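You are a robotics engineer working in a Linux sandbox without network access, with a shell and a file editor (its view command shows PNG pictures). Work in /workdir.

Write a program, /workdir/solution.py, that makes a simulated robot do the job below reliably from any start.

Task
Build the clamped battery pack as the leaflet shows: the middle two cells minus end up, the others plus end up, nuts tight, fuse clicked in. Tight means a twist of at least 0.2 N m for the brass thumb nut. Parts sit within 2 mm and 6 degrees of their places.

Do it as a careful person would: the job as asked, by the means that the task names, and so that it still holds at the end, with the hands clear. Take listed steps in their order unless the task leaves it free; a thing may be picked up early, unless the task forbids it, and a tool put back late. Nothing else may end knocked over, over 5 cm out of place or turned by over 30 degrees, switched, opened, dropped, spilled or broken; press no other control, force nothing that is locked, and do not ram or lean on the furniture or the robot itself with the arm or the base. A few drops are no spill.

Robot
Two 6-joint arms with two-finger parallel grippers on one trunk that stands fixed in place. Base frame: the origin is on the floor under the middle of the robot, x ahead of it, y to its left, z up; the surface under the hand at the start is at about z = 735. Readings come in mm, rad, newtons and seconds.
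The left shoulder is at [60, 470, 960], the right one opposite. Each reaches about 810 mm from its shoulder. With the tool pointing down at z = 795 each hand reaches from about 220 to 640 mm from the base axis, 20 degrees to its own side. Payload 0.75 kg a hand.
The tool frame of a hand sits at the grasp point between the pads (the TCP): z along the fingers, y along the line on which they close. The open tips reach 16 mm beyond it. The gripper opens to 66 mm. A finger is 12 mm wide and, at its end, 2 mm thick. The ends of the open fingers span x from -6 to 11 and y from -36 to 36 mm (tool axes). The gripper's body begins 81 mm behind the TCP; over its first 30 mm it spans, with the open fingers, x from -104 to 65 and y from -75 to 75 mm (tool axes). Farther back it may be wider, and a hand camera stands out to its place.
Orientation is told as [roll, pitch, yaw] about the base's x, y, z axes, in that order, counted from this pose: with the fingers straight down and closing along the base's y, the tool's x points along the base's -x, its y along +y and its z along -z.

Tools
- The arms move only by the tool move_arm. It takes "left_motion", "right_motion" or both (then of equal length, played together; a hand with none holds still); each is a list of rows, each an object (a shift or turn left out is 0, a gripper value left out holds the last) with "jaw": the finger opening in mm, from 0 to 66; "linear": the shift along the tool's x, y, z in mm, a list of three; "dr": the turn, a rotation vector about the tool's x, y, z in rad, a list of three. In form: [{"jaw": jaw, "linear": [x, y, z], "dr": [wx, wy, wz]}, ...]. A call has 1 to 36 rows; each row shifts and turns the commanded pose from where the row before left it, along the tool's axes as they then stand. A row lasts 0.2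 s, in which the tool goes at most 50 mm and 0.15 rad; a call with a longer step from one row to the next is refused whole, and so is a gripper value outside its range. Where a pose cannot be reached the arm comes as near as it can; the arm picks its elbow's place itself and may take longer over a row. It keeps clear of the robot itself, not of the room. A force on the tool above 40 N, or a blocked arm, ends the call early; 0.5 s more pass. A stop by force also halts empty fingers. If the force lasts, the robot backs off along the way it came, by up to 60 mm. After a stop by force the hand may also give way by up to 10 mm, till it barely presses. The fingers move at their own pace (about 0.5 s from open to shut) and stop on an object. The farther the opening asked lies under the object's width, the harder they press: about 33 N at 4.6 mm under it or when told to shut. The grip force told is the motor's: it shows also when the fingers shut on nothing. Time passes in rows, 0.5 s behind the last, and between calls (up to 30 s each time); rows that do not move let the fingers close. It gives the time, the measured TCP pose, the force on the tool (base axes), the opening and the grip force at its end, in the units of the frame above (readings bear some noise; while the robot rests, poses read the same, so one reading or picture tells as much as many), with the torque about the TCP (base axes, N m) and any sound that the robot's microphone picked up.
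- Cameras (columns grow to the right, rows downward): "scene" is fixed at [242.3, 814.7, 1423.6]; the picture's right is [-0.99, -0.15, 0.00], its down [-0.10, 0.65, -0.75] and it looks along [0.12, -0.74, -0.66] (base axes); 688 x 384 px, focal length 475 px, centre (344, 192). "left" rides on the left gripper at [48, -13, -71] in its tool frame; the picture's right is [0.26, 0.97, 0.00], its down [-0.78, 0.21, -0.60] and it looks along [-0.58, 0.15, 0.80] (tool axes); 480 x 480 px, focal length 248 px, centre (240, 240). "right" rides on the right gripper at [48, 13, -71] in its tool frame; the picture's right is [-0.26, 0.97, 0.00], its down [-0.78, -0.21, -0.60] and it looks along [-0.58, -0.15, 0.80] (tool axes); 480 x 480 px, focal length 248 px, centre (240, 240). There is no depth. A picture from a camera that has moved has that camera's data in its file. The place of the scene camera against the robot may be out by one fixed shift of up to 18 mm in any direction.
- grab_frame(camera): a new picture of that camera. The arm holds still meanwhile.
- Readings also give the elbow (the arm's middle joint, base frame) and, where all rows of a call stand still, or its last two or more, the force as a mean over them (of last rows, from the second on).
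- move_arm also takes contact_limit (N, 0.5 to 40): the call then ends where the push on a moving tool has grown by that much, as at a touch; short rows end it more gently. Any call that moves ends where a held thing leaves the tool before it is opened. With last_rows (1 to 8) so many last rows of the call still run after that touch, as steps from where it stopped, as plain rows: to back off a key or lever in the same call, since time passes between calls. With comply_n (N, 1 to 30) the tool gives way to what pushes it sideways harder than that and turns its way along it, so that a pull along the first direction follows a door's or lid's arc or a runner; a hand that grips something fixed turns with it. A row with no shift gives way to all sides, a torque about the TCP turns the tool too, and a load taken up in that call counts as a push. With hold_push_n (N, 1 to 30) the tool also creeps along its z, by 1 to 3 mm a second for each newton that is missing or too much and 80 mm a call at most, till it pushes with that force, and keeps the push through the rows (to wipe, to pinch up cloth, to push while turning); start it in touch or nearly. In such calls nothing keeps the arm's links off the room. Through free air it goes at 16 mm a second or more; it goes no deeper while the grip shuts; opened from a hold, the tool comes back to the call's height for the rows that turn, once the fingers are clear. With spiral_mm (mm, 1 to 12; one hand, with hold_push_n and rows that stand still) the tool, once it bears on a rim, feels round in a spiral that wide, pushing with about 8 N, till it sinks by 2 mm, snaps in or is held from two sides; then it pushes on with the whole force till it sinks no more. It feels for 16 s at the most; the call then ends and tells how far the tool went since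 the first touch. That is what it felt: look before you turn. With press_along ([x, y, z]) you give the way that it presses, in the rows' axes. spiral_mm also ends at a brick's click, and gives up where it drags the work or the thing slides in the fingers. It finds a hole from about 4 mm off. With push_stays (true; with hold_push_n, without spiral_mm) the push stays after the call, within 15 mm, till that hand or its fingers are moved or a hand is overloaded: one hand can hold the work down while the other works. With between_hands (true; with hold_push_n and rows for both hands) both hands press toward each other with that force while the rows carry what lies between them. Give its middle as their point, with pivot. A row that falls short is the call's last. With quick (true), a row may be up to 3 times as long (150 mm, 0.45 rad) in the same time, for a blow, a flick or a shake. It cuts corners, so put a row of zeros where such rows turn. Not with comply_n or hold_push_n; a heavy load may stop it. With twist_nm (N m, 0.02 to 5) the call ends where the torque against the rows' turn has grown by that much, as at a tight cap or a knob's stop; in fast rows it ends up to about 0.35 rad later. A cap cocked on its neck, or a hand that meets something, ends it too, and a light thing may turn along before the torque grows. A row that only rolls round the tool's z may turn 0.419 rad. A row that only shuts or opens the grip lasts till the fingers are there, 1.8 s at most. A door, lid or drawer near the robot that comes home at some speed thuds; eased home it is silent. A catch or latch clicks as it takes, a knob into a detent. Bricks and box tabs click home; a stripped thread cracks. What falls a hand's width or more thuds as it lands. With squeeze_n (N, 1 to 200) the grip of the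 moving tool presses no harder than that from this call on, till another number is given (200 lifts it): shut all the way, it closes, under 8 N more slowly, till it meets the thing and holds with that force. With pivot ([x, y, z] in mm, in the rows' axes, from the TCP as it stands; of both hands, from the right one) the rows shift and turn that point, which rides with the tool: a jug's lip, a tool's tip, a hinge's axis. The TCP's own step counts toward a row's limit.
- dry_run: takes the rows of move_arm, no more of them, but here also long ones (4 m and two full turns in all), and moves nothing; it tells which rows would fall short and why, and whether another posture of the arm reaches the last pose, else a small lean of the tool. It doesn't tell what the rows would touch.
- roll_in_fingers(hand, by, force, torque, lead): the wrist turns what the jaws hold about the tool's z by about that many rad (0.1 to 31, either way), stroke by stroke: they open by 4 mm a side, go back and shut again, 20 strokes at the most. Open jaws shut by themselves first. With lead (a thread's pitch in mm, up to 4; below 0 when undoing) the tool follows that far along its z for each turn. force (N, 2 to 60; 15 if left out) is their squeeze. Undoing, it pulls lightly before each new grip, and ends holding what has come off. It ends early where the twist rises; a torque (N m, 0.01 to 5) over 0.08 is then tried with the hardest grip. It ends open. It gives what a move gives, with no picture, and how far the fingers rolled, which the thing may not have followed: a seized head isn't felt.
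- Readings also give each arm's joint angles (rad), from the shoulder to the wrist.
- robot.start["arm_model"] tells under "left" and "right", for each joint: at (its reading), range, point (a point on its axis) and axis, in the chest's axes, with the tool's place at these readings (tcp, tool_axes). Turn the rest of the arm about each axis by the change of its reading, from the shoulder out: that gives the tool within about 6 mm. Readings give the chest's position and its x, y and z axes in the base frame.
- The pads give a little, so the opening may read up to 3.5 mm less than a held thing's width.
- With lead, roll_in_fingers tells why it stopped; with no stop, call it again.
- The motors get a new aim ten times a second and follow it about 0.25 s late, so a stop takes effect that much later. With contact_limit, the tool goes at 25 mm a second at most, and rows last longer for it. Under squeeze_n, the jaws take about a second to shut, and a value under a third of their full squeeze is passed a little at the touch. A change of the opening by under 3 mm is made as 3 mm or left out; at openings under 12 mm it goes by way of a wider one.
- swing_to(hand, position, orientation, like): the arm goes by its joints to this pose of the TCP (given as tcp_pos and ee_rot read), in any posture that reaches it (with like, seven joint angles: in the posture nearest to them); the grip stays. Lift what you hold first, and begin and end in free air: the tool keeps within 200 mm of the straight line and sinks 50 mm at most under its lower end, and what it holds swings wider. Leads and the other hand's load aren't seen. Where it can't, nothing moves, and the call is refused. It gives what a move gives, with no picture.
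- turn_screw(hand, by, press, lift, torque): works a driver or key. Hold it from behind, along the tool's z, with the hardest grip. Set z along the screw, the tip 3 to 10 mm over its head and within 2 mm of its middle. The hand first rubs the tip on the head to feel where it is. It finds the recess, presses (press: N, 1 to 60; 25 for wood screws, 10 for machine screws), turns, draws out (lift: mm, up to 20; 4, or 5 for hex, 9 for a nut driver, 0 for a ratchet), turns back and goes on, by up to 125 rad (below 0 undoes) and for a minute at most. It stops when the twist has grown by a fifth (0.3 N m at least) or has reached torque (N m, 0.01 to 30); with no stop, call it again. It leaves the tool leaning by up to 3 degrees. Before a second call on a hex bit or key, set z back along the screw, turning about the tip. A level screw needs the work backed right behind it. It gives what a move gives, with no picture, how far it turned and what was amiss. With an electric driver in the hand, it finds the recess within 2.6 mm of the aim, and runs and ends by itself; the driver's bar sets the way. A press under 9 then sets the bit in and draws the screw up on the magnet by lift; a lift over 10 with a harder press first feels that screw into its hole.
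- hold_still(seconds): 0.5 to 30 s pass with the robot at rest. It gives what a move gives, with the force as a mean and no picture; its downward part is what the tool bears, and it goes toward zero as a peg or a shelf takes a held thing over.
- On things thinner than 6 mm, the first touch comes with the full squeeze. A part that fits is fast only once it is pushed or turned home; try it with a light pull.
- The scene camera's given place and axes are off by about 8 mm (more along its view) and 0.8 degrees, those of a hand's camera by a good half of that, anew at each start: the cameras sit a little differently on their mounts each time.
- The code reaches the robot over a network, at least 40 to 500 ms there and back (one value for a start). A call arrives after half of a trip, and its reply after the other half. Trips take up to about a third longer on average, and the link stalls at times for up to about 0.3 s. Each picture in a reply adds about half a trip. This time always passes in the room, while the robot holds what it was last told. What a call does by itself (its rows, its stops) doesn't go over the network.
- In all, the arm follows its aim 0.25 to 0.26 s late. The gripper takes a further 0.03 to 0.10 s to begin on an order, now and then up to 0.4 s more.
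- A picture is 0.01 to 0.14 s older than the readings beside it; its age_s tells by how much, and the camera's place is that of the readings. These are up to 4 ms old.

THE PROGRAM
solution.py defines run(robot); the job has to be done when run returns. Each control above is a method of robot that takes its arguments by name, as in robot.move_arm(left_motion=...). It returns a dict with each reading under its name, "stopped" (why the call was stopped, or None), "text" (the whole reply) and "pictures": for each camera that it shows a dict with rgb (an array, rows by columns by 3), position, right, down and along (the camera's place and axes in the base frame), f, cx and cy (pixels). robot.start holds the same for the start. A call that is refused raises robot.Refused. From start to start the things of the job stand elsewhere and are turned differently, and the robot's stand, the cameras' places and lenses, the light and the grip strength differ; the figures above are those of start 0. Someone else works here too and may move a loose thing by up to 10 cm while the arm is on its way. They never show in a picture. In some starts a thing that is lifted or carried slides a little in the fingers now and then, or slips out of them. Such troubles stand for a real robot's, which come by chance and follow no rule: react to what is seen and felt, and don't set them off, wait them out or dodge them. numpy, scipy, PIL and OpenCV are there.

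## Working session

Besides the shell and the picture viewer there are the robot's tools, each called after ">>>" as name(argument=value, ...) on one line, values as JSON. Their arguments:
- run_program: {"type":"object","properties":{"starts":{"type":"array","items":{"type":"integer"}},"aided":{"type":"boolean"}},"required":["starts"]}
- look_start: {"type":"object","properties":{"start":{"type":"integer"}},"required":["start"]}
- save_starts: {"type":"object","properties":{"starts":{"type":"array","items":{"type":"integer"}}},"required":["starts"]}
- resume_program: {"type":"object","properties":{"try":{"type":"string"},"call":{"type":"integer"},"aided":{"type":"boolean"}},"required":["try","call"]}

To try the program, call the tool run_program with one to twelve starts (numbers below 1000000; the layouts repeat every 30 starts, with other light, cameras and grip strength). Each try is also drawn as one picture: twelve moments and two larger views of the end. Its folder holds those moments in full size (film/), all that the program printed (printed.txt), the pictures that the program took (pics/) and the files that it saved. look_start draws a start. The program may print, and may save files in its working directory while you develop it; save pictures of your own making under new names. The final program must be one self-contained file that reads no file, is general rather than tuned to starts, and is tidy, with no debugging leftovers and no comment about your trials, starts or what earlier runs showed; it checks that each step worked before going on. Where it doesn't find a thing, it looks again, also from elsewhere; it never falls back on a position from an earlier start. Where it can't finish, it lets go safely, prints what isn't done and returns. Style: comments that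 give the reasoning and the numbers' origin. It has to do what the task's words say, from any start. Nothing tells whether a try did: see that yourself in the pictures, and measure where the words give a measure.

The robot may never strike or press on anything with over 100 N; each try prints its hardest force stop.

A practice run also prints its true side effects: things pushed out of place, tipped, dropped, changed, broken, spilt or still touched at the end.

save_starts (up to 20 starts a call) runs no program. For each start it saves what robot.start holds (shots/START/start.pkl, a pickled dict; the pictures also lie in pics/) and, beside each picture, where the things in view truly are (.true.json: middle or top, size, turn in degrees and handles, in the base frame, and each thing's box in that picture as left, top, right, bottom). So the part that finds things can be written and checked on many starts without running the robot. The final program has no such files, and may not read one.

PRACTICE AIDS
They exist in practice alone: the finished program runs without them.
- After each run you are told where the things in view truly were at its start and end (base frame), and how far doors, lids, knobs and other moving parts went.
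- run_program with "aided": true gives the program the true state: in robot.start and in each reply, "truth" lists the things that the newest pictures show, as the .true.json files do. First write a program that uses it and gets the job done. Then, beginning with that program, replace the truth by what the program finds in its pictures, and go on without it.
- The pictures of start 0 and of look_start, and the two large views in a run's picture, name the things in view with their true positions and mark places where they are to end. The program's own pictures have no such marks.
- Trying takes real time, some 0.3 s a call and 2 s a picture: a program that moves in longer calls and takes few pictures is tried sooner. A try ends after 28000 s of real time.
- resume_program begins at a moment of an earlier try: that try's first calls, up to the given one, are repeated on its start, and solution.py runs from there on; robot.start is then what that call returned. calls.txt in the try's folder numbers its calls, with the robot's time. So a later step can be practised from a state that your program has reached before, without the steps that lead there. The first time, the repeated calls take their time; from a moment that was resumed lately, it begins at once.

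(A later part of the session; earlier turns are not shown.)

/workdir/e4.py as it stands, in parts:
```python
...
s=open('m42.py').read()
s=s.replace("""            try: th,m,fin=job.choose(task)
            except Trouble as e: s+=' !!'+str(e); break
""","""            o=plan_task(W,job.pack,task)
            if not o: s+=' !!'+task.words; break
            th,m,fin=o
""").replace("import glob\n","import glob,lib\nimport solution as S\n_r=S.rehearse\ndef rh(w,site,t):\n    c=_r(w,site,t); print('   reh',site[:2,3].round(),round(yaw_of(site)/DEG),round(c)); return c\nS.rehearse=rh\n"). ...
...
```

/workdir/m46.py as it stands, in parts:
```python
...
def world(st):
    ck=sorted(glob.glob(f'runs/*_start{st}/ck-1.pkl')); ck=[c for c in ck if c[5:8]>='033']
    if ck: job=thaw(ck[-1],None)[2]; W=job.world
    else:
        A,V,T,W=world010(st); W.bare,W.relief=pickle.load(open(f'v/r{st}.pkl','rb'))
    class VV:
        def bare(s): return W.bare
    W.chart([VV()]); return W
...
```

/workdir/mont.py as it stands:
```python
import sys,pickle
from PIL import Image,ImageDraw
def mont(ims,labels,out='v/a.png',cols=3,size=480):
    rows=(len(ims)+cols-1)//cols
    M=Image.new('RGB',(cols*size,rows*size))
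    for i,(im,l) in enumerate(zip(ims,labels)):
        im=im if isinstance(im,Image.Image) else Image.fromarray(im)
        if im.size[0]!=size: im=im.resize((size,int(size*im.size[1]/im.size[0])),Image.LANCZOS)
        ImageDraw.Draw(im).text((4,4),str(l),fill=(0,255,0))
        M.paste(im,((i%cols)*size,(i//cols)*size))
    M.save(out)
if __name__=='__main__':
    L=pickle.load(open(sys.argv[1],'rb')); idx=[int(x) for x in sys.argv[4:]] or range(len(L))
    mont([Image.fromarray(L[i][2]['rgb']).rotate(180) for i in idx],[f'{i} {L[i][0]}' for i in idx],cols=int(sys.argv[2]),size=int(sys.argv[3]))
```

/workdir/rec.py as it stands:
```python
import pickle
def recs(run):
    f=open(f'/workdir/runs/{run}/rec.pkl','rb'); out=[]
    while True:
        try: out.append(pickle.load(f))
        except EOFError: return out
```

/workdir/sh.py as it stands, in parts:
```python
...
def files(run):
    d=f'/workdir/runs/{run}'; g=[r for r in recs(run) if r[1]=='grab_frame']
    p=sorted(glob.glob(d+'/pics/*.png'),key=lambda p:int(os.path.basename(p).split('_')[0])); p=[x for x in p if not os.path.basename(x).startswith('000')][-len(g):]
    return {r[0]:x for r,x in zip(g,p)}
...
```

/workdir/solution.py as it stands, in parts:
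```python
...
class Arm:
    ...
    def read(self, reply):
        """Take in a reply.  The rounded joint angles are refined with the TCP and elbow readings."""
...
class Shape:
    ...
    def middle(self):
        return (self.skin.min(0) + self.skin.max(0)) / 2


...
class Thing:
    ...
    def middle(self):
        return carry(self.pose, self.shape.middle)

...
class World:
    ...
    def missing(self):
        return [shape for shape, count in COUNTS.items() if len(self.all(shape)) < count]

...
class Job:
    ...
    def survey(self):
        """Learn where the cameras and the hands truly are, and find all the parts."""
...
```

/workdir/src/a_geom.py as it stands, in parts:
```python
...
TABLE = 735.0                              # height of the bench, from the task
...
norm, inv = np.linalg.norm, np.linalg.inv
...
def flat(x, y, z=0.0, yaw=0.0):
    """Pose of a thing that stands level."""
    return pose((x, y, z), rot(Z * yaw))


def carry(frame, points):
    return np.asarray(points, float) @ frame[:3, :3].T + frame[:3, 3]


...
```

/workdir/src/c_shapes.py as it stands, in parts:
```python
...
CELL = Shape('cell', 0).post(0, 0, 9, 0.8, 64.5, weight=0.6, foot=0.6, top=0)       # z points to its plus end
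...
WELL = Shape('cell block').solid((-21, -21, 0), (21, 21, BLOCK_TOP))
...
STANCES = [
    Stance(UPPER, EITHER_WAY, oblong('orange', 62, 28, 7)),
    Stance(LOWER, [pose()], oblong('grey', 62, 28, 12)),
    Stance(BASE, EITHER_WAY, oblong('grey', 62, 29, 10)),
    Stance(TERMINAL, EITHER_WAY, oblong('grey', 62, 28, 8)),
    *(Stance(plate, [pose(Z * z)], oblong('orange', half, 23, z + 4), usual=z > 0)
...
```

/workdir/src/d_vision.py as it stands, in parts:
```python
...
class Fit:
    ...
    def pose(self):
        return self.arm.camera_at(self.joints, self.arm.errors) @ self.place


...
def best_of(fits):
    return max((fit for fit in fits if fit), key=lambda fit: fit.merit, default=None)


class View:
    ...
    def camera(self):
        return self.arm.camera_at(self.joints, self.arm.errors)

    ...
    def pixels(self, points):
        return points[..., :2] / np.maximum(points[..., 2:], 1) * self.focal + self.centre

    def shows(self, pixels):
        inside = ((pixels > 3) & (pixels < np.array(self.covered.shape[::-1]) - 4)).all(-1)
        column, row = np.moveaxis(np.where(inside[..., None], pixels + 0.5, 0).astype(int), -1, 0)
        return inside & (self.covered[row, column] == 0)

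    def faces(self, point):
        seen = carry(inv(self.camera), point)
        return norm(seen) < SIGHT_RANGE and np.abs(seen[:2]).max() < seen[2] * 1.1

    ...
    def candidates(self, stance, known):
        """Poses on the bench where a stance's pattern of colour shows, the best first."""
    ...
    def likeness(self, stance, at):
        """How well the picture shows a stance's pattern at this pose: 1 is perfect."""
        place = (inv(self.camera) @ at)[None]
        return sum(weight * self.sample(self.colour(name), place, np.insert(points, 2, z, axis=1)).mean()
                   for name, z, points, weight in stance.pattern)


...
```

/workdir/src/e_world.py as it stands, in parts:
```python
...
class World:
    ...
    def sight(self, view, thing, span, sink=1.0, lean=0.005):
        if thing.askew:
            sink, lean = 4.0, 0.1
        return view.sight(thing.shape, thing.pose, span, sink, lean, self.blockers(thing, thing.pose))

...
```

```bash
cd /workdir && export OMP_NUM_THREADS=1 OPENBLAS_NUM_THREADS=1 && cat rp.py m62.py sh.py; ls runs/040_start130/pics | head -80 | tr '\n' ' '; sed -n 1,370p src/d_vision.py
```

```text
"""replay(run,k0,k1): rerun the run's own solution.py on its recorded replies; gives namespace and views"""
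import glob,pickle,os,cv2,numpy as np,io
from rec import recs
from mont import mont
np.set_printoptions(suppress=True,linewidth=200,precision=2)
def replay(run,k0,k1=None,src=None):
    d=f'/workdir/runs/{run}'; G={}; exec(compile(open(src or d+'/solution.py').read(),'sol','exec'),G); RR=recs(run)
    pics=[p for p in sorted(glob.glob(d+'/pics/*.png'),key=lambda p:int(os.path.basename(p).split('_')[0])) if not os.path.basename(p).startswith('000')]
    grabs=[r for r in RR if r[1]=='grab_frame']; pics=pics[-len(grabs):]; files={r[0]:p for r,p in zip(grabs,pics)}; by={r[0]:r for r in RR}
    class F:
        Refused=Exception; n=0; t=0; start=RR[0][3]
        def __getattr__(s,name):
            def call(**kw):
                s.n+=1; n,nm,k,rep=by[s.n]; assert nm==name,(s.n,nm,name); s.t=rep.get('t',s.t)
                for c,p in rep['pictures'].items(): p['rgb']=cv2.imread(files[n])[...,::-1].copy()
                return rep
            return call
    R=G['R']=F(); G['LOGF']=io.StringIO(); G['instrument'](); V={}
    def keep(s,c,r,arm): V[R.n]=r; r.cam=arm.mount is not None and r.camera; r.held=arm.held and (arm.held.shape,arm.held.grip); r.file=files[R.n]
    G['wrapm'](G['Job'],'look',after=keep)
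    if k0==-2: job=G['Job'](R)
    else: k,R.n,job=G['thaw'](f'{d}/ck{k0}.pkl',R)
    try:
        for k in range(k0,k1 if k1 is not None else k0+1): G['dostep'](job,k) if 'dostep' in G else job.survey() if k==-2 else job.place_base() if k==-1 else job.do(G['TASKS'][k])
    except Exception as e: print('ended',repr(e))
    return G,job,V
COL=[(0,255,0),(255,0,255),(0,200,255),(255,255,0),(255,0,0)]
def show(v,which=None,size=600,crop=None,dots=True):
    items=[x for x in getattr(v,'drawn',[]) if x[1] and (which is None or x[0].name in which)]
    UV=[v.outline(sh,f.place,bl)[1] for sh,f,bl in items]
    if crop is None and UV:
        uv=np.vstack(UV); lo,hi=uv.min(0)-10,uv.max(0)+10; side=(hi-lo).max(); lo=(lo+hi-side)/2
    elif crop in(None,0): lo,side=np.zeros(2),480
    else: lo,side=np.array(crop[:2]),crop[2]
    M=np.array([[-1,0,lo[0]+side],[0,-1,lo[1]+side]])*(size/side); im=cv2.warpAffine(v.rgb,M,(size,size),flags=cv2.INTER_CUBIC)
    for k,uv in enumerate(UV if dots else []):
        for p in uv@M[:,:2].T+M[:,2]: cv2.circle(im,tuple((p*16).astype(int)),14,COL[k%5],-1,cv2.LINE_AA,4)
    return im
def sheet(V,ns,cols=3,size=520,out='v/a.png',**k): mont([show(V[n],size=size,**k) for n in ns],ns,out,cols,size)
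def keep(run,V): pickle.dump({n:dict(rgb=v.rgb,f=v.focal,c=v.centre,joints=v.joints,jaw=v.jaw,err=v.arm.errors,mount=v.arm.mount,wood=v.arm.wood,side=v.arm.side,held=v.held and (v.held[0].name,v.held[1]),drawn=[(s.name,f and f.place,[(o.name,p) for o,p in b]) for s,f,b in getattr(v,'drawn',[])]) for n,v in V.items()},open(f'/workdir/v/V_{run}.pkl','wb'))
import sys,glob,os,cv2,io,time
from rec import recs
from sh import files
import numpy as np
for run in sys.argv[1:]:
    G={}; exec(compile(open('solution.py').read(),'sol','exec'),G); RR=recs(run)[:140]; by={r[0]:r for r in RR}; F=files(run)
    class Fk:
        Refused=KeyError; n=0; t=0; start=RR[0][3]
        def __getattr__(s,name):
            def call(**kw):
                s.n+=1; n,nm,k,rep=by[s.n]; assert nm==name and n<=62,(s.n,nm,name); rep=dict(rep)
                rep['pictures']={c:dict(p,rgb=cv2.imread(F[n])[...,::-1].copy()) for c,p in rep['pictures'].items()}
                return rep
            return call
    job=G['Job'](Fk()); ws=[]; w0=G['World'].weigh
    def weigh(s,th,*a):
        w=w0(s,th,*a); ws.append((th.shape.name,th.middle[:2].round().tolist(),round(w,2))); return w
    G['World'].weigh=weigh
    try: job.survey()
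    except Exception as e: print(repr(e))
    print(run,[s.name for s in job.world.missing()],[w[1:] for w in ws if w[0]=='cell' and w[2]>-.6],flush=True)
import sys,glob,os,cv2,numpy as np
from rec import recs
from mont import mont
def files(run):
    d=f'/workdir/runs/{run}'; g=[r for r in recs(run) if r[1]=='grab_frame']
    p=sorted(glob.glob(d+'/pics/*.png'),key=lambda p:int(os.path.basename(p).split('_')[0])); p=[x for x in p if not os.path.basename(x).startswith('000')][-len(g):]
    return {r[0]:x for r,x in zip(g,p)}
if __name__=='__main__':
    # sh.py run n,n,n [x y side] [cols] : upright raw pictures
    F=files(sys.argv[1]); ns=[int(x) for x in sys.argv[2].split(',')]; ns=[min(F,key=lambda k:abs(k-n)) for n in ns]
    x,y,s=(int(v) for v in sys.argv[3:6]) if len(sys.argv)>5 else (0,0,480)
    cols=int(sys.argv[6]) if len(sys.argv)>6 else min(len(ns),4 if len(ns)>6 else 3); size=min(520,1500//cols)
    mont([cv2.resize(cv2.imread(F[n])[::-1,::-1,::-1][y:y+s,x:x+s],(size,size),interpolation=cv2.INTER_CUBIC) for n in ns],ns,'v/a.png',cols,size)
000_left.json 000_left.png 000_right.json 000_right.png 000_scene.json 000_scene.png 007_left.json 007_left.png 009_left.json 009_left.png 011_left.json 011_left.png 015_left.json 015_left.png 019_left.json 019_left.png 022_left.json 022_left.png 026_left.json 026_left.png 031_left.json 031_left.png 036_left.json 036_left.png 040_left.json 040_left.png 047_right.json 047_right.png 049_right.json 049_right.png 051_right.json 051_right.png 055_right.json 055_right.png 059_right.json 059_right.png 062_right.json 062_right.png 067_right.json 067_right.png 070_right.json 070_right.png 074_right.json 074_right.png 078_right.json 078_right.png 083_left.json 083_left.png 088_left.json 088_left.png 093_left.json 093_left.png 098_left.json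 098_left.png 103_right.json 103_right.png 107_right.json 107_right.png 112_left.json 112_left.png 116_left.json 116_left.png 121_right.json 121_right.png 124_right.json 124_right.png 129_right.json 129_right.png 133_right.json 133_right.png 137_right.json 137_right.png 140_right.json 140_right.png 145_right.json 145_right.png 148_right.json 148_right.png 152_right.json 152_right.png 

# ---------------------------------------------------------------------------
# Vision.  A part is found by its colour and outline, then its edges are
# fitted to the picture to a fraction of a pixel.
# ---------------------------------------------------------------------------
SIGHT_RANGE = 470.0       # farther off, a pixel covers 2 mm and the small parts blur
MAP_PITCH = 2.0
MAP = np.stack(np.meshgrid(*(np.arange(*span, MAP_PITCH) for span in BENCH), indexing='ij'), -1)


class Fit:
    """A shape's pose in a camera's frame, and what the picture alone says about it."""

    def __init__(self, view, place, slope, misfit, share, shown):
        self.arm, self.joints, self.place = view.arm, view.joints, place
        self.share = share       # of the edges that should show, so many were found
        self.shown = shown       # of all edges that face the camera, so many are not hidden
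        self.merit = share - np.abs(misfit).mean() / 2
        basis, self.root = np.linalg.qr(slope)
        self.offset = basis.T @ misfit

    def misfit(self, place):
        """Six numbers, in standard deviations, for how badly another pose would match the picture."""
        return self.root @ unstep(inv(self.place) @ place) - self.offset

    @property
    def pose(self):
        return self.arm.camera_at(self.joints, self.arm.errors) @ self.place


def good(fit, share=0.8, shown=0.4):
    return fit is not None and fit.share > share and fit.shown > shown


def best_of(fits):
    return max((fit for fit in fits if fit), key=lambda fit: fit.merit, default=None)


class View:
    """One picture of a hand camera."""

    def __init__(self, picture, arm, hiding=(1, -1)):
        self.picture, self.rgb, self.focal = picture, picture['rgb'], picture['f']
        self.centre = np.array([picture['cx'], picture['cy']]) - 0.5
        self.arm, self.joints, self.jaw = arm, arm.joints, arm.jaw
        self.smooth = cv2.GaussianBlur(self.rgb.astype('f4'), (0, 0), 0.6)
        self.covered, self.colours, self.images = np.zeros(self.rgb.shape[:2], 'u1'), {}, {}
        for corners in finger_hulls(self.jaw) if arm.mount is not None else ():
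            if np.sign(corners[:, 1].mean()) in hiding:
                self.cover(carry(inv(arm.mount), corners), 3)

    @property
    def camera(self):
        return self.arm.camera_at(self.joints, self.arm.errors)

    def cover(self, points, margin):
        """Leave out what a convex thing with these corners (camera frame) covers."""
        cv2.fillConvexPoly(self.covered, self.hull(points), 1)
        cv2.polylines(self.covered, [self.hull(points)], True, 1, 2 * margin)

    def hull(self, points):
        return cv2.convexHull(np.clip(self.pixels(points), -3000, 3000).round().astype('i4'))

    def pixels(self, points):
        return points[..., :2] / np.maximum(points[..., 2:], 1) * self.focal + self.centre

    def shows(self, pixels):
        inside = ((pixels > 3) & (pixels < np.array(self.covered.shape[::-1]) - 4)).all(-1)
        column, row = np.moveaxis(np.where(inside[..., None], pixels + 0.5, 0).astype(int), -1, 0)
        return inside & (self.covered[row, column] == 0)

    def faces(self, point):
        seen = carry(inv(self.camera), point)
        return norm(seen) < SIGHT_RANGE and np.abs(seen[:2]).max() < seen[2] * 1.1

    def outline(self, shape, place, blockers=()):
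        """The edge samples that should show: points, pixels, normals in the picture, and weights."""
        eye = inv(place)[:3, 3]
        points, tangents, weights = shape.samples(eye)
        seen = carry(place, points)
        pixels = self.pixels(seen)
        keep = self.shows(pixels) & (seen[:, 2] > 10) & ~shape.hides(points, eye)
        for other, at in blockers:
            keep &= ~other.hides(carry(inv(at), seen), inv(at)[:3, 3], 0.3)
        along = unit(self.pixels(carry(place, points + 0.1 * tangents)) - pixels)
        return points[keep], pixels[keep], along[keep, ::-1] * (1, -1), weights[keep]

    def edge_images(self, shape):
        """The channels in which to look for a shape's edges, and the grain of those.

        The grain is the edge's direction at each pixel, as cosine and sine of twice its angle; it fades where there is none.
        """
        copper = shape in PLATES
        if copper not in self.images:
            # Brightness and two colour differences.  Copper has dark sides and reflections, so there the hue counts most.
            image = cv2.transform(self.smooth, np.array([[.33, .34, .33], [1, -1, 0], [.4, .4, -.8]], 'f4'))
            if copper:
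                image = np.dstack([image[..., :2] / 2, 200 * image[..., 1] / (self.smooth[..., :2].sum(2) + 20)])
            blurred = cv2.GaussianBlur(image, (0, 0), 1.0)
            across, down = cv2.Sobel(blurred, -1, 1, 0) / 8, cv2.Sobel(blurred, -1, 0, 1) / 8
            xx, yy, xy = (across ** 2).sum(2), (down ** 2).sum(2), (across * down).sum(2)
            self.images = {copper: (image, np.dstack([xx - yy, 2 * xy]) * ((1 - self.covered) / (xx + yy + 6))[..., None])}
        return self.images[copper]

    def seek_edges(self, shape, pixels, normals, reach):
        """Offset and contrast of the most likely edge within `reach` pixels along each normal."""
        offsets = np.arange(-2 * reach - 3, 2 * reach + 4) * 0.5
        profile = 0
        for aside in (-1, 0, 1):
            at = (pixels + normals[:, ::-1] * (aside, -aside))[:, None] + normals[:, None] * offsets[:, None]
            profile = profile + cv2.remap(self.edge_images(shape)[0], at.astype('f4'), None, cv2.INTER_CUBIC,
                                          borderMode=cv2.BORDER_REPLICATE) / 3
        rise, offsets = norm(profile[:, 2:] - profile[:, :-2], axis=2), offsets[2:-2]
        peak = (rise[:, 1:-1] >= rise[:, :-2]) & (rise[:, 1:-1] > rise[:, 2:])
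        score = peak * np.sqrt(rise[:, 1:-1]) * np.exp(-0.7 * (offsets / reach) ** 2)
        rows, best = np.arange(len(pixels)), score.argmax(1)
        before, top, after = (rise[rows, best + k] for k in range(3))
        found = score[rows, best] > 0
        return found * (offsets[best] + 0.25 * (before - after) / np.minimum(before - 2 * top + after, -1e-6)), found * top

    def fit(self, shape, guess, prior, blockers=(), reaches=(4, 3, 2, 2)):
        """Move a shape from a guess (camera frame) till its edges lie on the picture's.  None if too little shows."""
        place = guess
        for reach in reaches:
            points, pixels, normals, weights = self.outline(shape, place, blockers)
            if len(points) < 10:
                return None
            offsets, contrast = self.seek_edges(shape, pixels, normals, reach)
            goals = (pixels * normals).sum(1) + offsets
            for turn in range(4):
                seen = carry(place, points)
                misfit = goals - (self.pixels(seen) * normals).sum(1)
                slope = np.c_[normals, -(normals * seen[:, :2]).sum(1) / seen[:, 2]] * self.focal / seen[:, 2:]
                slope = slope @ place[:3, :3]
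                # Faint edges and outliers count less.  Neighbours err alike, hence all of 0.8 px a sample.
                trust = np.sqrt(weights / (1 + 25 / (contrast ** 2 + 1e-9)) / (1 + (4 * misfit / reach) ** 2)) / 0.8
                slope = np.c_[slope, np.cross(points, slope)] * trust[:, None]
                if turn < 3:
                    place = place @ step(np.linalg.solve(slope.T @ slope + prior, slope.T @ (misfit * trust)
                                                         - prior @ unstep(inv(guess) @ place)))
        found = weights @ ((np.abs(misfit) < 1) & (contrast > 4))
        whole = shape.samples(inv(place)[:3, 3])[2].sum()
        return Fit(self, place, slope, misfit * trust, found / weights.sum(), weights.sum() / whole)

    def match(self, shape, places, blockers=()):
        """For many nearby poses (camera frame): how well the picture's edges run along the shape's."""
        points, _, normals, weights = self.outline(shape, places[len(places) // 2], blockers)
        if len(points) < 10:
            return np.zeros(len(places))
        wanted = np.c_[normals[:, 0] ** 2 - normals[:, 1] ** 2, 2 * normals.prod(1)] * (weights / weights.sum())[:, None]
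        grain, wanted = self.edge_images(shape)[1], wanted.ravel().astype('f4')
        return np.concatenate([self.sample(grain, part, points).reshape(len(part), -1) @ wanted
                               for part in np.array_split(places, len(places) // 300 + 1)])

    def sample(self, image, places, points):
        """An image's values where a shape's points fall, for each of its poses."""
        x, y, z = np.swapaxes(places[:, :3], 0, 1).astype('f4') @ np.c_[points, np.ones(len(points))].T.astype('f4')
        scale, (across, down) = float(self.focal) / np.maximum(z, 1), self.centre.tolist()
        return cv2.remap(image, x * scale + across, y * scale + down, cv2.INTER_LINEAR)

    def sight(self, shape, guess, span, sink=1.0, lean=0.005, blockers=()):
        """Fit a thing that rests within `span` mm of a pose (base frame).

        Its height and tilt are taken as known to `sink` mm and `lean` rad.
        """
        camera, middle = inv(self.camera), carry(guess, shape.middle)
        still = shape.ends == 0 and abs(guess[2, 2]) > 0.9
        across = np.linspace(-span, span, 13)
        turns = [0] if still else np.linspace(-1, 1, 7) * min(0.2, span / norm(shape.middle - shape.skin, axis=1).max())
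        tries = grid(across, across, sink * np.array([-1.5, 0, 1.5] if sink > 3 else [0]), turns)
        places = camera @ pose(tries[:, :3] + middle, about(2, tries[:, 3])) @ pose(-middle) @ guess
        scores, fits = self.match(shape, places, [(other, camera @ at) for other, at in blockers]), []
        # From close by the steps span several pixels, and the best of them may put an edge on its neighbour.
        for _ in range(4 if norm(carry(camera, middle)) < 200 else 1):
            best = scores.argmax()
            fits.append(self.refine(shape, self.camera @ places[best], spread((span, span, sink), (lean, lean, 0.1)),
                                    blockers, (6, 4, 3, 2, 2) if sink > 3 else (3, 2, 2)))
            if good(fits[-1], 0.93, 0):
                break
            scores[norm(tries[:, :2] - tries[best, :2], axis=1) < span / 5] = -1
        return best_of(fits)

    def refine(self, shape, guess, prior, blockers, reaches=(3, 2, 2)):
        """Fit a thing from a close guess.  The guess, its prior and the blockers are in the base frame."""
        camera, axes = inv(self.camera), np.kron(np.eye(2), guess[:3, :3])
        return self.fit(shape, camera @ guess, axes.T @ prior @ axes, [(other, camera @ at) for other, at in blockers], reaches)

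    def sight_held(self, shape, grip, doubt, blockers=()):
        """Fit the thing in the fingers.

        Between flat pads it can only shift along x and z and turn about y; `doubt` gives by about how much.
        """
        # A finger hides some of it only where the thing or the camera stands out past that finger.
        across = np.append(carry(grip, shape.skin)[:, 1], self.arm.mount[1, 3])
        view = View(self.picture, self.arm, [side for side in (1, -1) if (side * across).max() > self.jaw / 2 + 2])
        camera, pitches = inv(self.camera), (0.8, 0.8, 0.02)
        tries = grid(*(np.arange(-n, n + 1) * pitch for n, pitch in zip(3 * (np.array(doubt) // pitches), pitches)))
        places = camera @ self.arm.hand_at(self.joints) @ pose(np.insert(tries[:, :2], 1, 0, 1), about(1, tries[:, 2])) @ grip
        blockers = [(other, camera @ at) for other, at in blockers]
        # Where the picture leaves it open, the thing has most likely not moved.
        place = places[(view.match(shape, places, blockers) - 0.015 * norm(tries / doubt, axis=1)).argmax()]
        slope = jacobian(lambda six: unstep(grip @ step(six) @ inv(grip)), np.zeros(6))[1]
        skew = 0.06 if shape is FUSE else 0.008       # the fuse's ends are too narrow for the pads to square it
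        return view.fit(shape, place, slope.T @ spread((doubt[0], 0.3, doubt[1] / 2), (skew, doubt[2] / 2, skew)) @ slope,
                        blockers, (3, 2, 2))

    @property
    def tint(self):
        """Log of red over green, of blue over green, and of brightness, each against the bench's wood."""
        red, green, blue = np.moveaxis(np.log(self.smooth + 4) - self.arm.wood.astype('f4'), -1, 0)
        return red - green, blue - green, (red + green + blue) / 3

    def colour(self, name):
        """1 where a pixel has this colour, -1 where not.  Limits lie between the parts' measured tints."""
        if not self.colours:
            red, blue, bright = self.tint
            glare = self.smooth[..., 0] > 246        # on copper and brass, red saturates first
            self.colours = {'wood': (np.abs(red) < 0.075) & (np.abs(blue) < 0.11) & (bright > -0.8),
                            'grey': (blue > 0.13) & (blue < 0.42) & (red < -0.03),
                            'white': (blue > 0.06) & (blue < 0.42) & (red < 0.03) & (bright > -0.35),
                            'purple': blue > 0.48,
                            'orange': (red > 0.13) & (blue < 0) | glare & (blue < 0.12),
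                            'yellow': (blue < -0.2) & (red < 0.22) | glare & (red < 0)}
        return (2 * self.colours[name].astype('f4') - 1) * (1 - self.covered)

    def overhead(self, image, z):
        """An image of this picture laid on the MAP, as if all in it lay so high over the bench."""
        (left, front), size = MAP[0, 0], MAP.shape[1::-1]
        plane = inv(self.camera)[:3] @ [[0, MAP_PITCH, left], [MAP_PITCH, 0, front], [0, 0, TABLE + z], [0, 0, 1]]
        lens = np.c_[np.eye(3, 2) * self.focal, [*self.centre, 1]]
        eye, along = self.camera[:3, 3], self.camera[:3, 2]
        x, y, z = MAP[:, :1, 0] - eye[0], MAP[:1, :, 1] - eye[1], TABLE - eye[2]
        near = (x ** 2 + z ** 2 < SIGHT_RANGE ** 2 - y ** 2) & (x * along[0] + z * along[2] > 30 - y * along[1])
        return cv2.warpPerspective(image, lens @ plane, size, flags=cv2.INTER_LINEAR | cv2.WARP_INVERSE_MAP) * near

    def bare(self):
        """Where on the MAP this picture shows bare bench: the colour of wood, and no edges near."""
        shade = cv2.GaussianBlur(self.tint[2], (0, 0), 1.0)
        rough = np.hypot(cv2.Sobel(shade, -1, 1, 0), cv2.Sobel(shade, -1, 0, 1)) / 8 > 0.035
        plain = (self.colour('wood') > 0) & ~rough
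        return self.overhead(cv2.erode(plain.astype('f4'), np.ones((5, 5))), 0) > 0.9

    def clear_of(self, things):
        """1 where the picture shows none of these things, else 0."""
        clear = np.ones(self.covered.shape, 'u1')
        for thing in things:
            for corners in thing.shape.hulls:
                seen = carry(inv(self.camera) @ thing.pose, corners)
                if seen[:, 2].min() > 10:
                    cv2.fillConvexPoly(clear, self.hull(seen), 0)
        return clear

    def candidates(self, stance, known):
        """Poses on the bench where a stance's pattern of colour shows, the best first."""
        clear = self.clear_of(known)
        layers = [(self.overhead(self.colour(name) * clear, z), points, weight)
                  for name, z, points, weight in stance.pattern]
        scores, yaws = np.zeros((2, *MAP.shape[:2]))
        for yaw in [0] if stance.round else np.arange(0, math.pi, (5 if stance.shape in SLABS else 10) * DEG):
            score = 0
            for layer, points, weight in layers:
                cells = np.round(points @ rot(Z * yaw)[:2, :2].T / MAP_PITCH).astype(int)
                half = np.abs(cells).max()
                padded, (rows, columns) = np.pad(layer, half), layer.shape
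                score = score + sum(padded[i:i + rows, j:j + columns] for i, j in cells + half) * (weight / len(cells))
            yaws[score > scores] = yaw
            scores = np.maximum(score, scores)
        found = []
        while len(found) < 8 and scores.max() > 0.4:
            best = np.unravel_index(scores.argmax(), scores.shape)
            found.append(flat(*MAP[best], TABLE, yaws[best]))
            scores[norm(MAP - MAP[best], axis=2) < (40 if stance.shape in SLABS else 14)] = 0
        return found

    def polarity(self, at, blockers):
        """Above 0 where a cell at this pose has its black band at the minus end, below 0 where at the other."""
        place = inv(self.camera) @ at
        eye = inv(place)[:3, 3]
        facing = math.atan2(eye[1], eye[0]) + np.linspace(-0.8, 0.8, 9)
        votes = 0
        for z, way in ((4.5, -1), (60.5, 1)):
            points = np.c_[9 * np.cos(facing), 9 * np.sin(facing), np.full(9, z)]
            seen = carry(place, points)
            keep = self.shows(self.pixels(seen))
            for other, where in blockers:
                keep &= ~other.hides(carry(inv(where) @ at, points), inv(where)[:3] @ self.camera[:, 3], 1)
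            wide = min(4, 6 * self.focal * norm(eye[:2]) / norm(seen[4]) ** 2)       # the band, in pixels
            votes += way * wide * keep @ self.sample(self.colour('purple'), place[None], points)[0] / 9
        return votes

    def copper(self, plate, at):
        """1 if a plate's face shows at this pose, -1 if not.  An empty pocket has the same outline, but no copper in it."""
        points = np.vstack([circle(4) + (x, y) for x in ((-12, 12) if plate is WIDE else (0,)) for y in (-12, 12)])
        return self.sample(self.colour('orange'), (inv(self.camera) @ at)[None], np.insert(points, 2, 4, axis=1)).mean()

    def likeness(self, stance, at):
        """How well the picture shows a stance's pattern at this pose: 1 is perfect."""
        place = (inv(self.camera) @ at)[None]
        return sum(weight * self.sample(self.colour(name), place, np.insert(points, 2, z, axis=1)).mean()
                   for name, z, points, weight in stance.pattern)


def find_mount(views, sign):
    """The camera's pose in the hand frame, from the fingers at several openings."""
    along, right = unit(np.array([-0.578, 0.152 * sign, 0.802])), np.array([0.256 * sign, 0.967, 0])   # from the task
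    right = unit(right - along * (along @ right))
    told = inv(pose((48, -13 * sign, -71), np.c_[right, np.cross(along, right), along])) @ TCP_TO_HAND
    hand = told
    for span in (17, 2):
        places = hand @ pose(grid(*[np.linspace(-span, span, 21)] * 3))
        hand = places[sum(view.match(finger_edges(view.jaw), places) for view in views).argmax()]
    fits = [view.fit(finger_edges(view.jaw), hand, spread(5, 0.05)) for view in views]
    if min(fit.share if fit else 0 for fit in fits) < 0.5:
        raise Trouble('the fingers do not show clearly')
    # The mount's turn is told to about a third of a degree, its place only to several mm.
    misfit = lambda six: np.concatenate([unstep(inv(told) @ hand @ step(six)) / np.repeat([6, 0.006], 3)]
                                        + [fit.misfit(hand @ step(six)) for fit in fits])
    off, slope = jacobian(misfit, np.zeros(6))
    return inv(hand @ step(-np.linalg.lstsq(slope, off, rcond=None)[0]))


def find_wood(views):
    """The bench's colour in one camera: most of what it sees of the middle of the bench is bare wood."""
    samples = []
    for view in views:
        seen = carry(inv(view.camera), grid(np.arange(280, 620, 10), np.arange(0, 350, 10), [TABLE]))
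        column, row = view.pixels(seen)[view.shows(view.pixels(seen)) & (seen[:, 2] > 10)].round().astype(int).T
        samples.append(view.smooth[row, column])
    return np.median(np.log(np.vstack(samples) + 4), 0)


def calibrate(arms, stays):
    """Fit the arms' errors to all sightings.

    A stay is a thing with the fits made while it stood untouched.  It stands
    level at a known height, so only its place and turn on the bench are free.
    """
    fits = [fit for stay in stays for fit in stay.fits]
    owner = np.array([k for k, stay in enumerate(stays) for _ in stay.fits])
    camera = np.array([arms.index(fit.arm) for fit in fits])
    joints, roots, offsets, undo = (np.array(list(map(get, fits))) for get in (
        lambda f: f.joints, lambda f: f.root, lambda f: f.offset, lambda f: inv(f.place)))

    def misfits(error, move):
        cameras = np.zeros((len(fits), 4, 4))
        for k, arm in enumerate(arms):
            cameras[camera == k] = arm.camera_at(joints[camera == k], arm.errors + error)
        poses = np.array([stay.pose for stay in stays])
        poses = pose(poses[:, :3, 3] + (*move[:2], 0), rot(Z * move[2]) @ poses[:, :3, :3])
        return (roots @ unstep(undo @ inv(cameras) @ poses[owner])[..., None])[..., 0] - offsets

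    count = len(ERROR_SPREAD)
    for _ in range(5):
        off, slope = jacobian(lambda v: misfits(v[:count], v[count:]).ravel(), np.zeros(count + 3))
        off, slope = off.reshape(-1, 6), slope.reshape(len(fits), 6, -1)
        badness = (off ** 2).sum(1)
        trust = 1 / np.sqrt(1 + badness / max(12, 2 * np.median(badness)))      # a wrong match must not count
        full = np.zeros((len(fits), 6, 2 * count + 3 * len(stays)))
        for row, part, k, j in zip(full, slope, camera, owner):
            row[:, k * count:(k + 1) * count], row[:, 2 * count + 3 * j:][:, :3] = part[:, :count], part[:, count:]
        full = (full * trust[:, None, None]).reshape(6 * len(fits), -1)
        hold = np.r_[ERROR_SPREAD, ERROR_SPREAD, np.tile([50, 50, 0.1], len(stays))] ** -2.0
        known = np.r_[arms[0].errors, arms[1].errors, np.zeros(3 * len(stays))]
        change = -np.linalg.solve(full.T @ full + np.diag(hold), full.T @ (off * trust[:, None]).ravel() + hold * known)
        for k, arm in enumerate(arms):
            arm.errors = arm.errors + change[k * count:(k + 1) * count]
        for stay, (x, y, yaw) in zip(stays, change[2 * count:].reshape(-1, 3)):
            stay.pose = pose(stay.pose[:3, 3] + (x, y, 0), rot(Z * yaw) @ stay.pose[:3, :3])
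    return badness
```

```bash
cd /workdir && export OMP_NUM_THREADS=1 OPENBLAS_NUM_THREADS=1 && cat > m66.py <<'E'
import sys,glob,os,cv2,io,time
from rec import recs
from sh import files
import numpy as np
np.set_printoptions(suppress=True,linewidth=200,precision=2)
def load(run,upto=62):
    G={}; exec(compile(open('solution.py').read(),'sol','exec'),G); RR=recs(run)[:upto+100]; by={r[0]:r for r in RR}; F=files(run)
    class Fk:
        Refused=KeyError; n=0; t=0; start=RR[0][3]
        def __getattr__(s,name):
            def call(**kw):
                s.n+=1; n,nm,k,rep=by[s.n]; assert nm==name and n<=upto,(s.n,nm,name); rep=dict(rep)
                rep['pictures']={c:dict(p,rgb=cv2.imread(F[n])[...,::-1].copy()) for c,p in rep['pictures'].items()}
                return rep
            return call
    fk=Fk(); job=G['Job'](fk); V={}; l0=G['Job'].look
    def look(s,arm):
        v=V[fk.n]=l0(s,arm); return v
    G['Job'].look=lambda s,arm:(lambda v:V.__setitem__(fk.n,v) or v)(l0(s,arm))
    return G,job,V,RR
if __name__=='__main__':
  for run in sys.argv[1:]:
    G,job,V,RR=load(run); ws=[]; w0=G['World'].weigh
    def weigh(s,th,*a):
        w=w0(s,th,*a); ws.append((th.shape.name,th.middle.round().tolist(),round(w,2))); return w
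    G['World'].weigh=weigh
    c0=G['calibrate']
    def cal(arms,stays):
        b=c0(arms,stays); print('cal',len(stays),len(b),np.percentile(b,[25,50,75,95]),[(s.shape.name[:5],len(s.fits),''.join(f.arm.side[0] for f in s.fits)) for s in stays[:4]]); [print('  ',a.errors*np.r_[[100]*6,[1]*5,[100]*3]) for a in arms]; return b
    G['calibrate']=cal
    try: job.survey()
    except Exception as e: print(repr(e))
    print(run,[s.name for s in job.world.missing()])
    for w in ws: print(w)
    for t in job.world.things: print(t.shape.name,t.middle.round(1),len(t.fits))
E
python3 m66.py 040_start130 | cut -c1-220; python3 sh.py 040_start130 44,47,50,53,56,59,62,99
```

```text
cal 4 20 [ 2.77  4.22 11.28 64.31] [('upper', 6, 'llllrr'), ('lower', 6, 'lllrrr'), ('base', 4, 'rrrr'), ('termi', 4, 'lllr')]
   [-0.55 -0.    0.71 -1.42  0.53  1.74  1.62  0.61  1.65  0.42 -0.03  0.21 -0.03 -0.02]
   [ 1.14 -0.16 -1.13  0.81 -3.75 -1.48 -1.62 -0.61 -5.21 -0.11  0.45 -0.02  0.11 -0.02]
cal 4 26 [ 2.19  3.79  6.93 10.59] [('base', 5, 'lrrrr'), ('lower', 8, 'llllrrrr'), ('upper', 8, 'lllllrrr'), ('termi', 5, 'llllr')]
   [-0.52  0.21  0.6  -1.41  0.44  1.65  1.5   0.71  2.43  0.28  0.08  0.3   0.03 -0.02]
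   [ 1.06 -0.32 -1.2   0.91 -3.44 -1.59 -1.5  -0.71 -6.16 -0.08  0.14 -0.15  0.04 -0.02]
cal 10 50 [ 3.67  6.04 14.39 78.69] [('base', 5, 'lrrrr'), ('lower', 8, 'llllrrrr'), ('upper', 8, 'lllllrrr'), ('termi', 5, 'llllr')]
   [-0.49 -0.3   0.75 -1.41  0.43  1.63  1.47  1.    0.18  0.52  0.01  0.27 -0.05 -0.02]
   [ 1.05 -0.33 -1.43  0.94 -3.23 -1.59 -1.47 -1.   -6.72 -0.07  0.12 -0.16  0.03 -0.02]
cal 15 74 [ 3.04  4.86 11.34 68.71] [('base', 5, 'lrrrr'), ('lower', 8, 'llllrrrr'), ('upper', 8, 'lllllrrr'), ('termi', 5, 'llllr')]
   [-0.52 -0.2   0.64 -1.38  0.54  1.63  1.57  1.37  0.16  0.46 -0.17  0.19 -0.06 -0.01]
   [ 1.13  0.15 -1.38  0.91 -3.76 -1.56 -1.57 -1.37 -3.97 -0.04  0.04 -0.19  0.07 -0.02]
AssertionError((63, 'move_arm', 'move_arm'))
040_start130 ['narrow plate', 'cell']
('base', [433.0, -78.0, 786.0], np.float64(2.97))
('lower frame', [374.0, 22.0, 741.0], np.float64(5.28))
('upper frame', [492.0, 227.0, 740.0], np.float64(1.63))
('terminal plate', [598.0, 264.0, 744.0], np.float64(2.94))
('wide plate', [358.0, 245.0, 749.0], np.float64(2.14))
('wide plate', [332.0, 180.0, 749.0], np.float64(4.0))
('wide plate', [319.0, 135.0, 749.0], np.float64(-1.67))
('wide plate', [315.0, 120.0, 749.0], np.float64(-2.16))
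('wide plate', [357.0, 246.0, 749.0], np.float64(2.05))
('wide plate', [357.0, 245.0, 749.0], np.float64(2.01))
('narrow plate', [319.0, 130.0, 749.0], np.float64(3.38))
('narrow plate', [373.0, 293.0, 749.0], np.float64(-0.05))
('narrow plate', [373.0, 293.0, 749.0], np.float64(-0.05))
('narrow plate', [347.0, 176.0, 749.0], np.float64(2.24))
('cell', [401.0, -197.0, 772.0], np.float64(0.51))
('cell', [360.0, -240.0, 771.0], np.float64(0.63))
('cell', [402.0, -239.0, 772.0], np.float64(1.08))
('cell', [400.0, -155.0, 771.0], np.float64(0.66))
('cell', [403.0, -239.0, 772.0], np.float64(1.04))
('cell', [403.0, -239.0, 772.0], np.float64(1.13))
('cell', [363.0, -244.0, 767.0], np.float64(0.11))
('cell', [400.0, -157.0, 767.0], np.float64(0.14))
('cell', [403.0, -242.0, 768.0], np.float64(-0.75))
('sleeve', [612.0, -117.0, 758.0], np.float64(2.14))
('sleeve', [541.0, -139.0, 758.0], np.float64(1.7))
('nut', [571.0, 11.0, 742.0], np.float64(4.26))
('nut', [490.0, -164.0, 742.0], np.float64(1.3))
('fuse', [585.0, -242.0, 756.0], np.float64(0.91))
('fuse', [556.0, -240.0, 756.0], np.float64(-1.13))
('fuse', [560.0, -232.0, 756.0], np.float64(-0.48))
('fuse', [506.0, -74.0, 756.0], np.float64(-3.06))
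('fuse', [605.0, -242.0, 740.0], np.float64(-0.52))
('fuse', [581.0, -237.0, 740.0], np.float64(-0.86))
base [433.  -79.9 785.5] 5
lower frame [373.5  21.5 741. ] 8
upper frame [492.4 227.2 739.5] 8
terminal plate [598.2 263.5 744.5] 5
wide plate [335.1 181.1 749. ] 7
wide plate [357.  245.6 749. ] 8
narrow plate [318.  130.2 749. ] 5
cell [ 403.3 -238.8  771.6] 1
cell [ 400.4 -155.3  771.4] 2
cell [ 361.1 -239.8  771.4] 1
cell [ 400.8 -197.2  771.6] 0
sleeve [ 611.4 -116.1  758. ] 5
sleeve [ 541.1 -138.   758. ] 4
nut [570.3  11.3 742. ] 10
nut [ 491.1 -163.8  742. ] 3
fuse [ 586.  -242.2  756. ] 2
```

View /workdir/v/a.png

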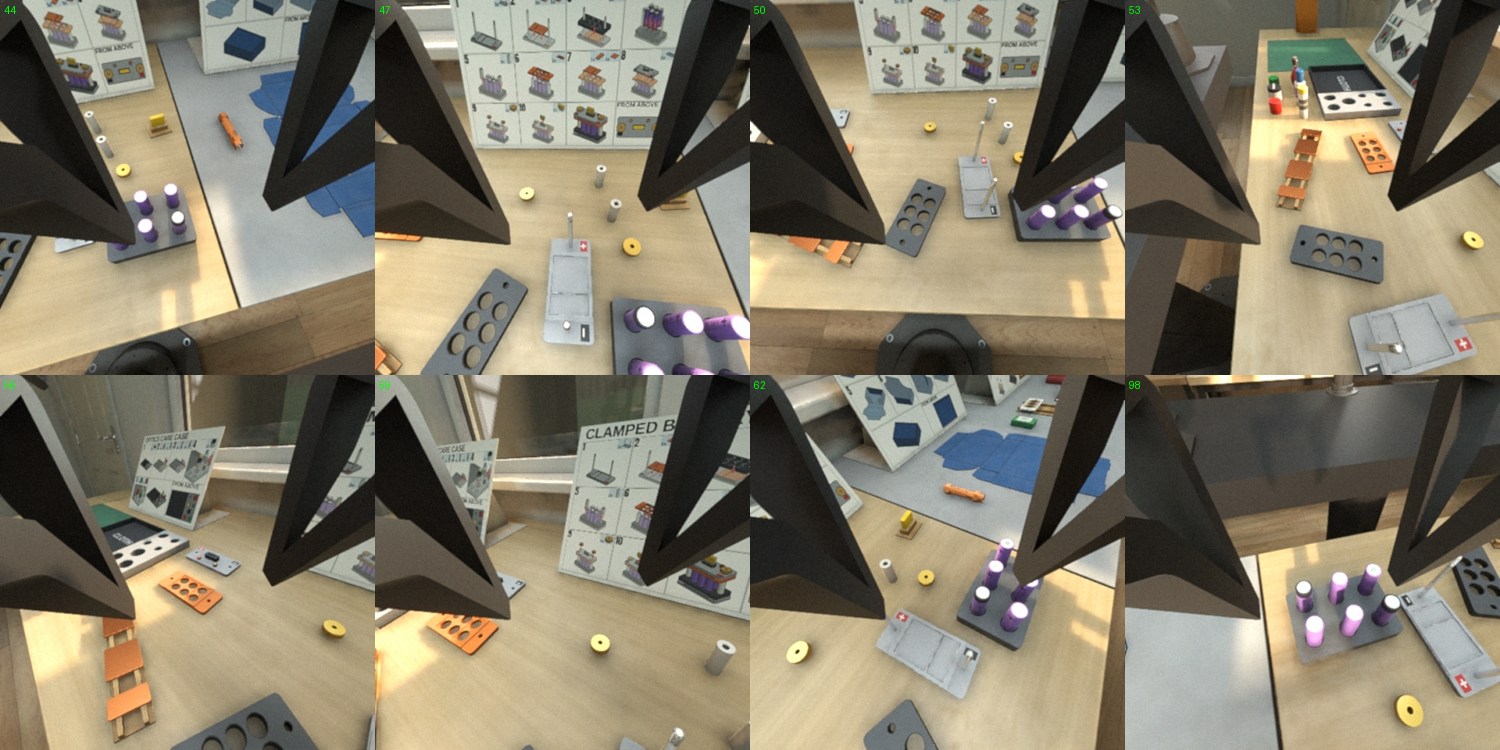

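```bash
cd /workdir && export OMP_NUM_THREADS=1 OPENBLAS_NUM_THREADS=1 && cat > m67.py <<'E'
from m66 import *
from mont import mont
run='040_start130'
G,job,V,RR=load(run,153)
try: job.survey()
except Exception as e: print(repr(e))
globals().update(G)
truth=[t for r in RR if r[3].get('truth') for t in r[3]['truth']]
cells=[(353,-161),(396,-202),(355,-245),(395,-160),(354,-203),(397,-244)]
off=np.array([5.5,5.5])
st=[s for s in STANCES if s.shape is CELL][0]
ims=[];ns=[]
for n,v in V.items():
    if n<41 or not v.faces(np.array([380,-197,780.])): continue
    cand=v.candidates(st,[t for t in job.world.things if t.shape is not CELL])
    row=[]
    for c in cells:
        at=flat(*(c+off),TABLE)
        bl=[(CELL,flat(*(o+off),TABLE+4)) for o in cells if o!=c]+[(WELL,at)]
        fits=[v.sight(CELL,at@r,6,1,0.005,bl) for r in st.rests]; f=best_of(fits)
        d=min([norm((a-at)[:2,3]) for a in cand]+[99])
        row.append('%s %.2f/%.2f l%.2f'%('C' if d<7 else '-',f.share,f.shown,v.likeness(st,flat(*f.pose[:2,3],TABLE))) if f else '       none      ')
    print(n,v.arm.side[0],' | '.join(row))
    uv=v.pixels(carry(inv(v.camera),[380,-197,775.])); s=150*v.focal/norm(v.camera[:3,3]-[380,-197,775])*1.05
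    M=np.array([[-1,0,uv[0]+s/2],[0,-1,uv[1]+s/2]])*(375/s)
    if v.shows(uv): ims.append(cv2.warpAffine(v.rgb,M,(375,375),flags=cv2.INTER_CUBIC)); ns.append(n)
mont(ims[:12],ns[:12],'v/a.png',4,375)
pickle=__import__('pickle')
E
python3 m67.py
```

```text
Lost('the cell is nowhere to be seen')
41 r C 0.49/0.74 l0.43 | C 0.62/0.74 l0.30 | C 0.77/0.91 l0.50 | - 0.17/0.73 l-0.60 | - 0.17/0.75 l-0.33 | C 0.75/0.74 l0.69
44 r - 0.88/0.05 l0.09 | C 0.73/0.74 l0.55 | C 0.79/0.91 l0.48 |        none       | C 0.58/0.75 l0.49 | C 0.68/0.74 l0.59
47 r C 0.74/0.23 l0.26 | C 0.54/0.74 l0.72 |        none       | C 0.82/0.92 l0.41 | - 0.92/0.07 l0.09 | C 0.67/0.57 l0.80
50 r C 0.63/0.74 l0.71 | - 0.84/0.09 l0.05 | C 0.85/0.86 l0.60 |        none       | C 0.55/0.72 l0.63 | C 0.75/0.71 l0.56
62 r C 0.53/0.74 l0.83 | C 0.65/0.73 l0.74 |        none       | C 0.81/0.90 l0.73 | C 0.77/0.25 l0.44 | C 0.92/0.73 l0.43
66 l C 0.71/0.72 l0.63 | - 0.77/0.78 l0.50 | - 0.98/0.38 l0.19 | C 0.85/0.86 l0.58 | C 0.79/0.54 l0.24 | - 0.77/0.64 l0.36
73 l C 0.97/0.18 l0.04 | - 0.93/0.64 l0.50 |        none       | C 0.93/0.86 l0.40 |        none       | - 0.76/0.64 l0.43
81 r C 0.53/0.74 l0.88 | - 0.95/0.08 l0.43 |        none       | C 0.85/0.89 l0.90 |        none       |        none      
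84 r C 0.77/0.72 l0.74 | C 0.72/0.69 l0.50 | - 0.84/0.65 l0.09 | C 0.85/0.78 l0.75 | - 0.67/0.69 l0.24 | C 0.79/0.68 l0.06
95 r C 0.58/0.74 l0.68 | C 0.63/0.75 l0.74 | - 0.77/0.99 l0.35 | - 0.49/0.05 l0.29 | C 0.48/0.75 l0.46 | C 0.54/0.75 l0.60
98 r C 0.73/0.72 l0.69 | C 0.63/0.75 l0.80 | C 0.80/0.90 l0.51 | C 0.82/0.89 l0.77 | C 0.71/0.73 l0.63 | C 0.75/0.78 l0.38
102 r C 0.56/0.56 l0.56 | C 0.61/0.73 l0.51 | C 0.80/0.91 l0.51 | C 0.87/0.89 l0.70 | C 0.52/0.75 l0.77 | C 0.63/0.73 l0.63
106 r C 0.61/0.74 l0.68 | C 0.49/0.80 l0.22 | - 0.85/0.94 l0.28 | C 0.86/0.90 l0.73 | C 0.51/0.78 l0.38 | - 0.43/1.00 l0.08
112 r C 0.80/0.56 l0.56 | - 0.77/0.06 l0.22 | C 0.95/0.63 l0.77 | C 0.83/0.88 l0.91 |        none       | C 0.86/0.72 l0.85
116 r C 0.53/0.74 l0.85 | - 0.87/0.07 l0.31 |        none       | C 0.87/0.89 l0.90 |        none       |        none      
119 r C 0.65/0.72 l0.66 | C 0.57/0.69 l0.47 | - 0.82/0.81 l0.05 | C 0.88/0.79 l0.75 | - 0.67/0.69 l0.16 | - 0.75/0.68 l0.02
129 l - 0.94/0.18 l0.05 | - 0.77/0.64 l0.53 |        none       | C 0.94/0.86 l0.11 |        none       | - 0.80/0.64 l0.41
```

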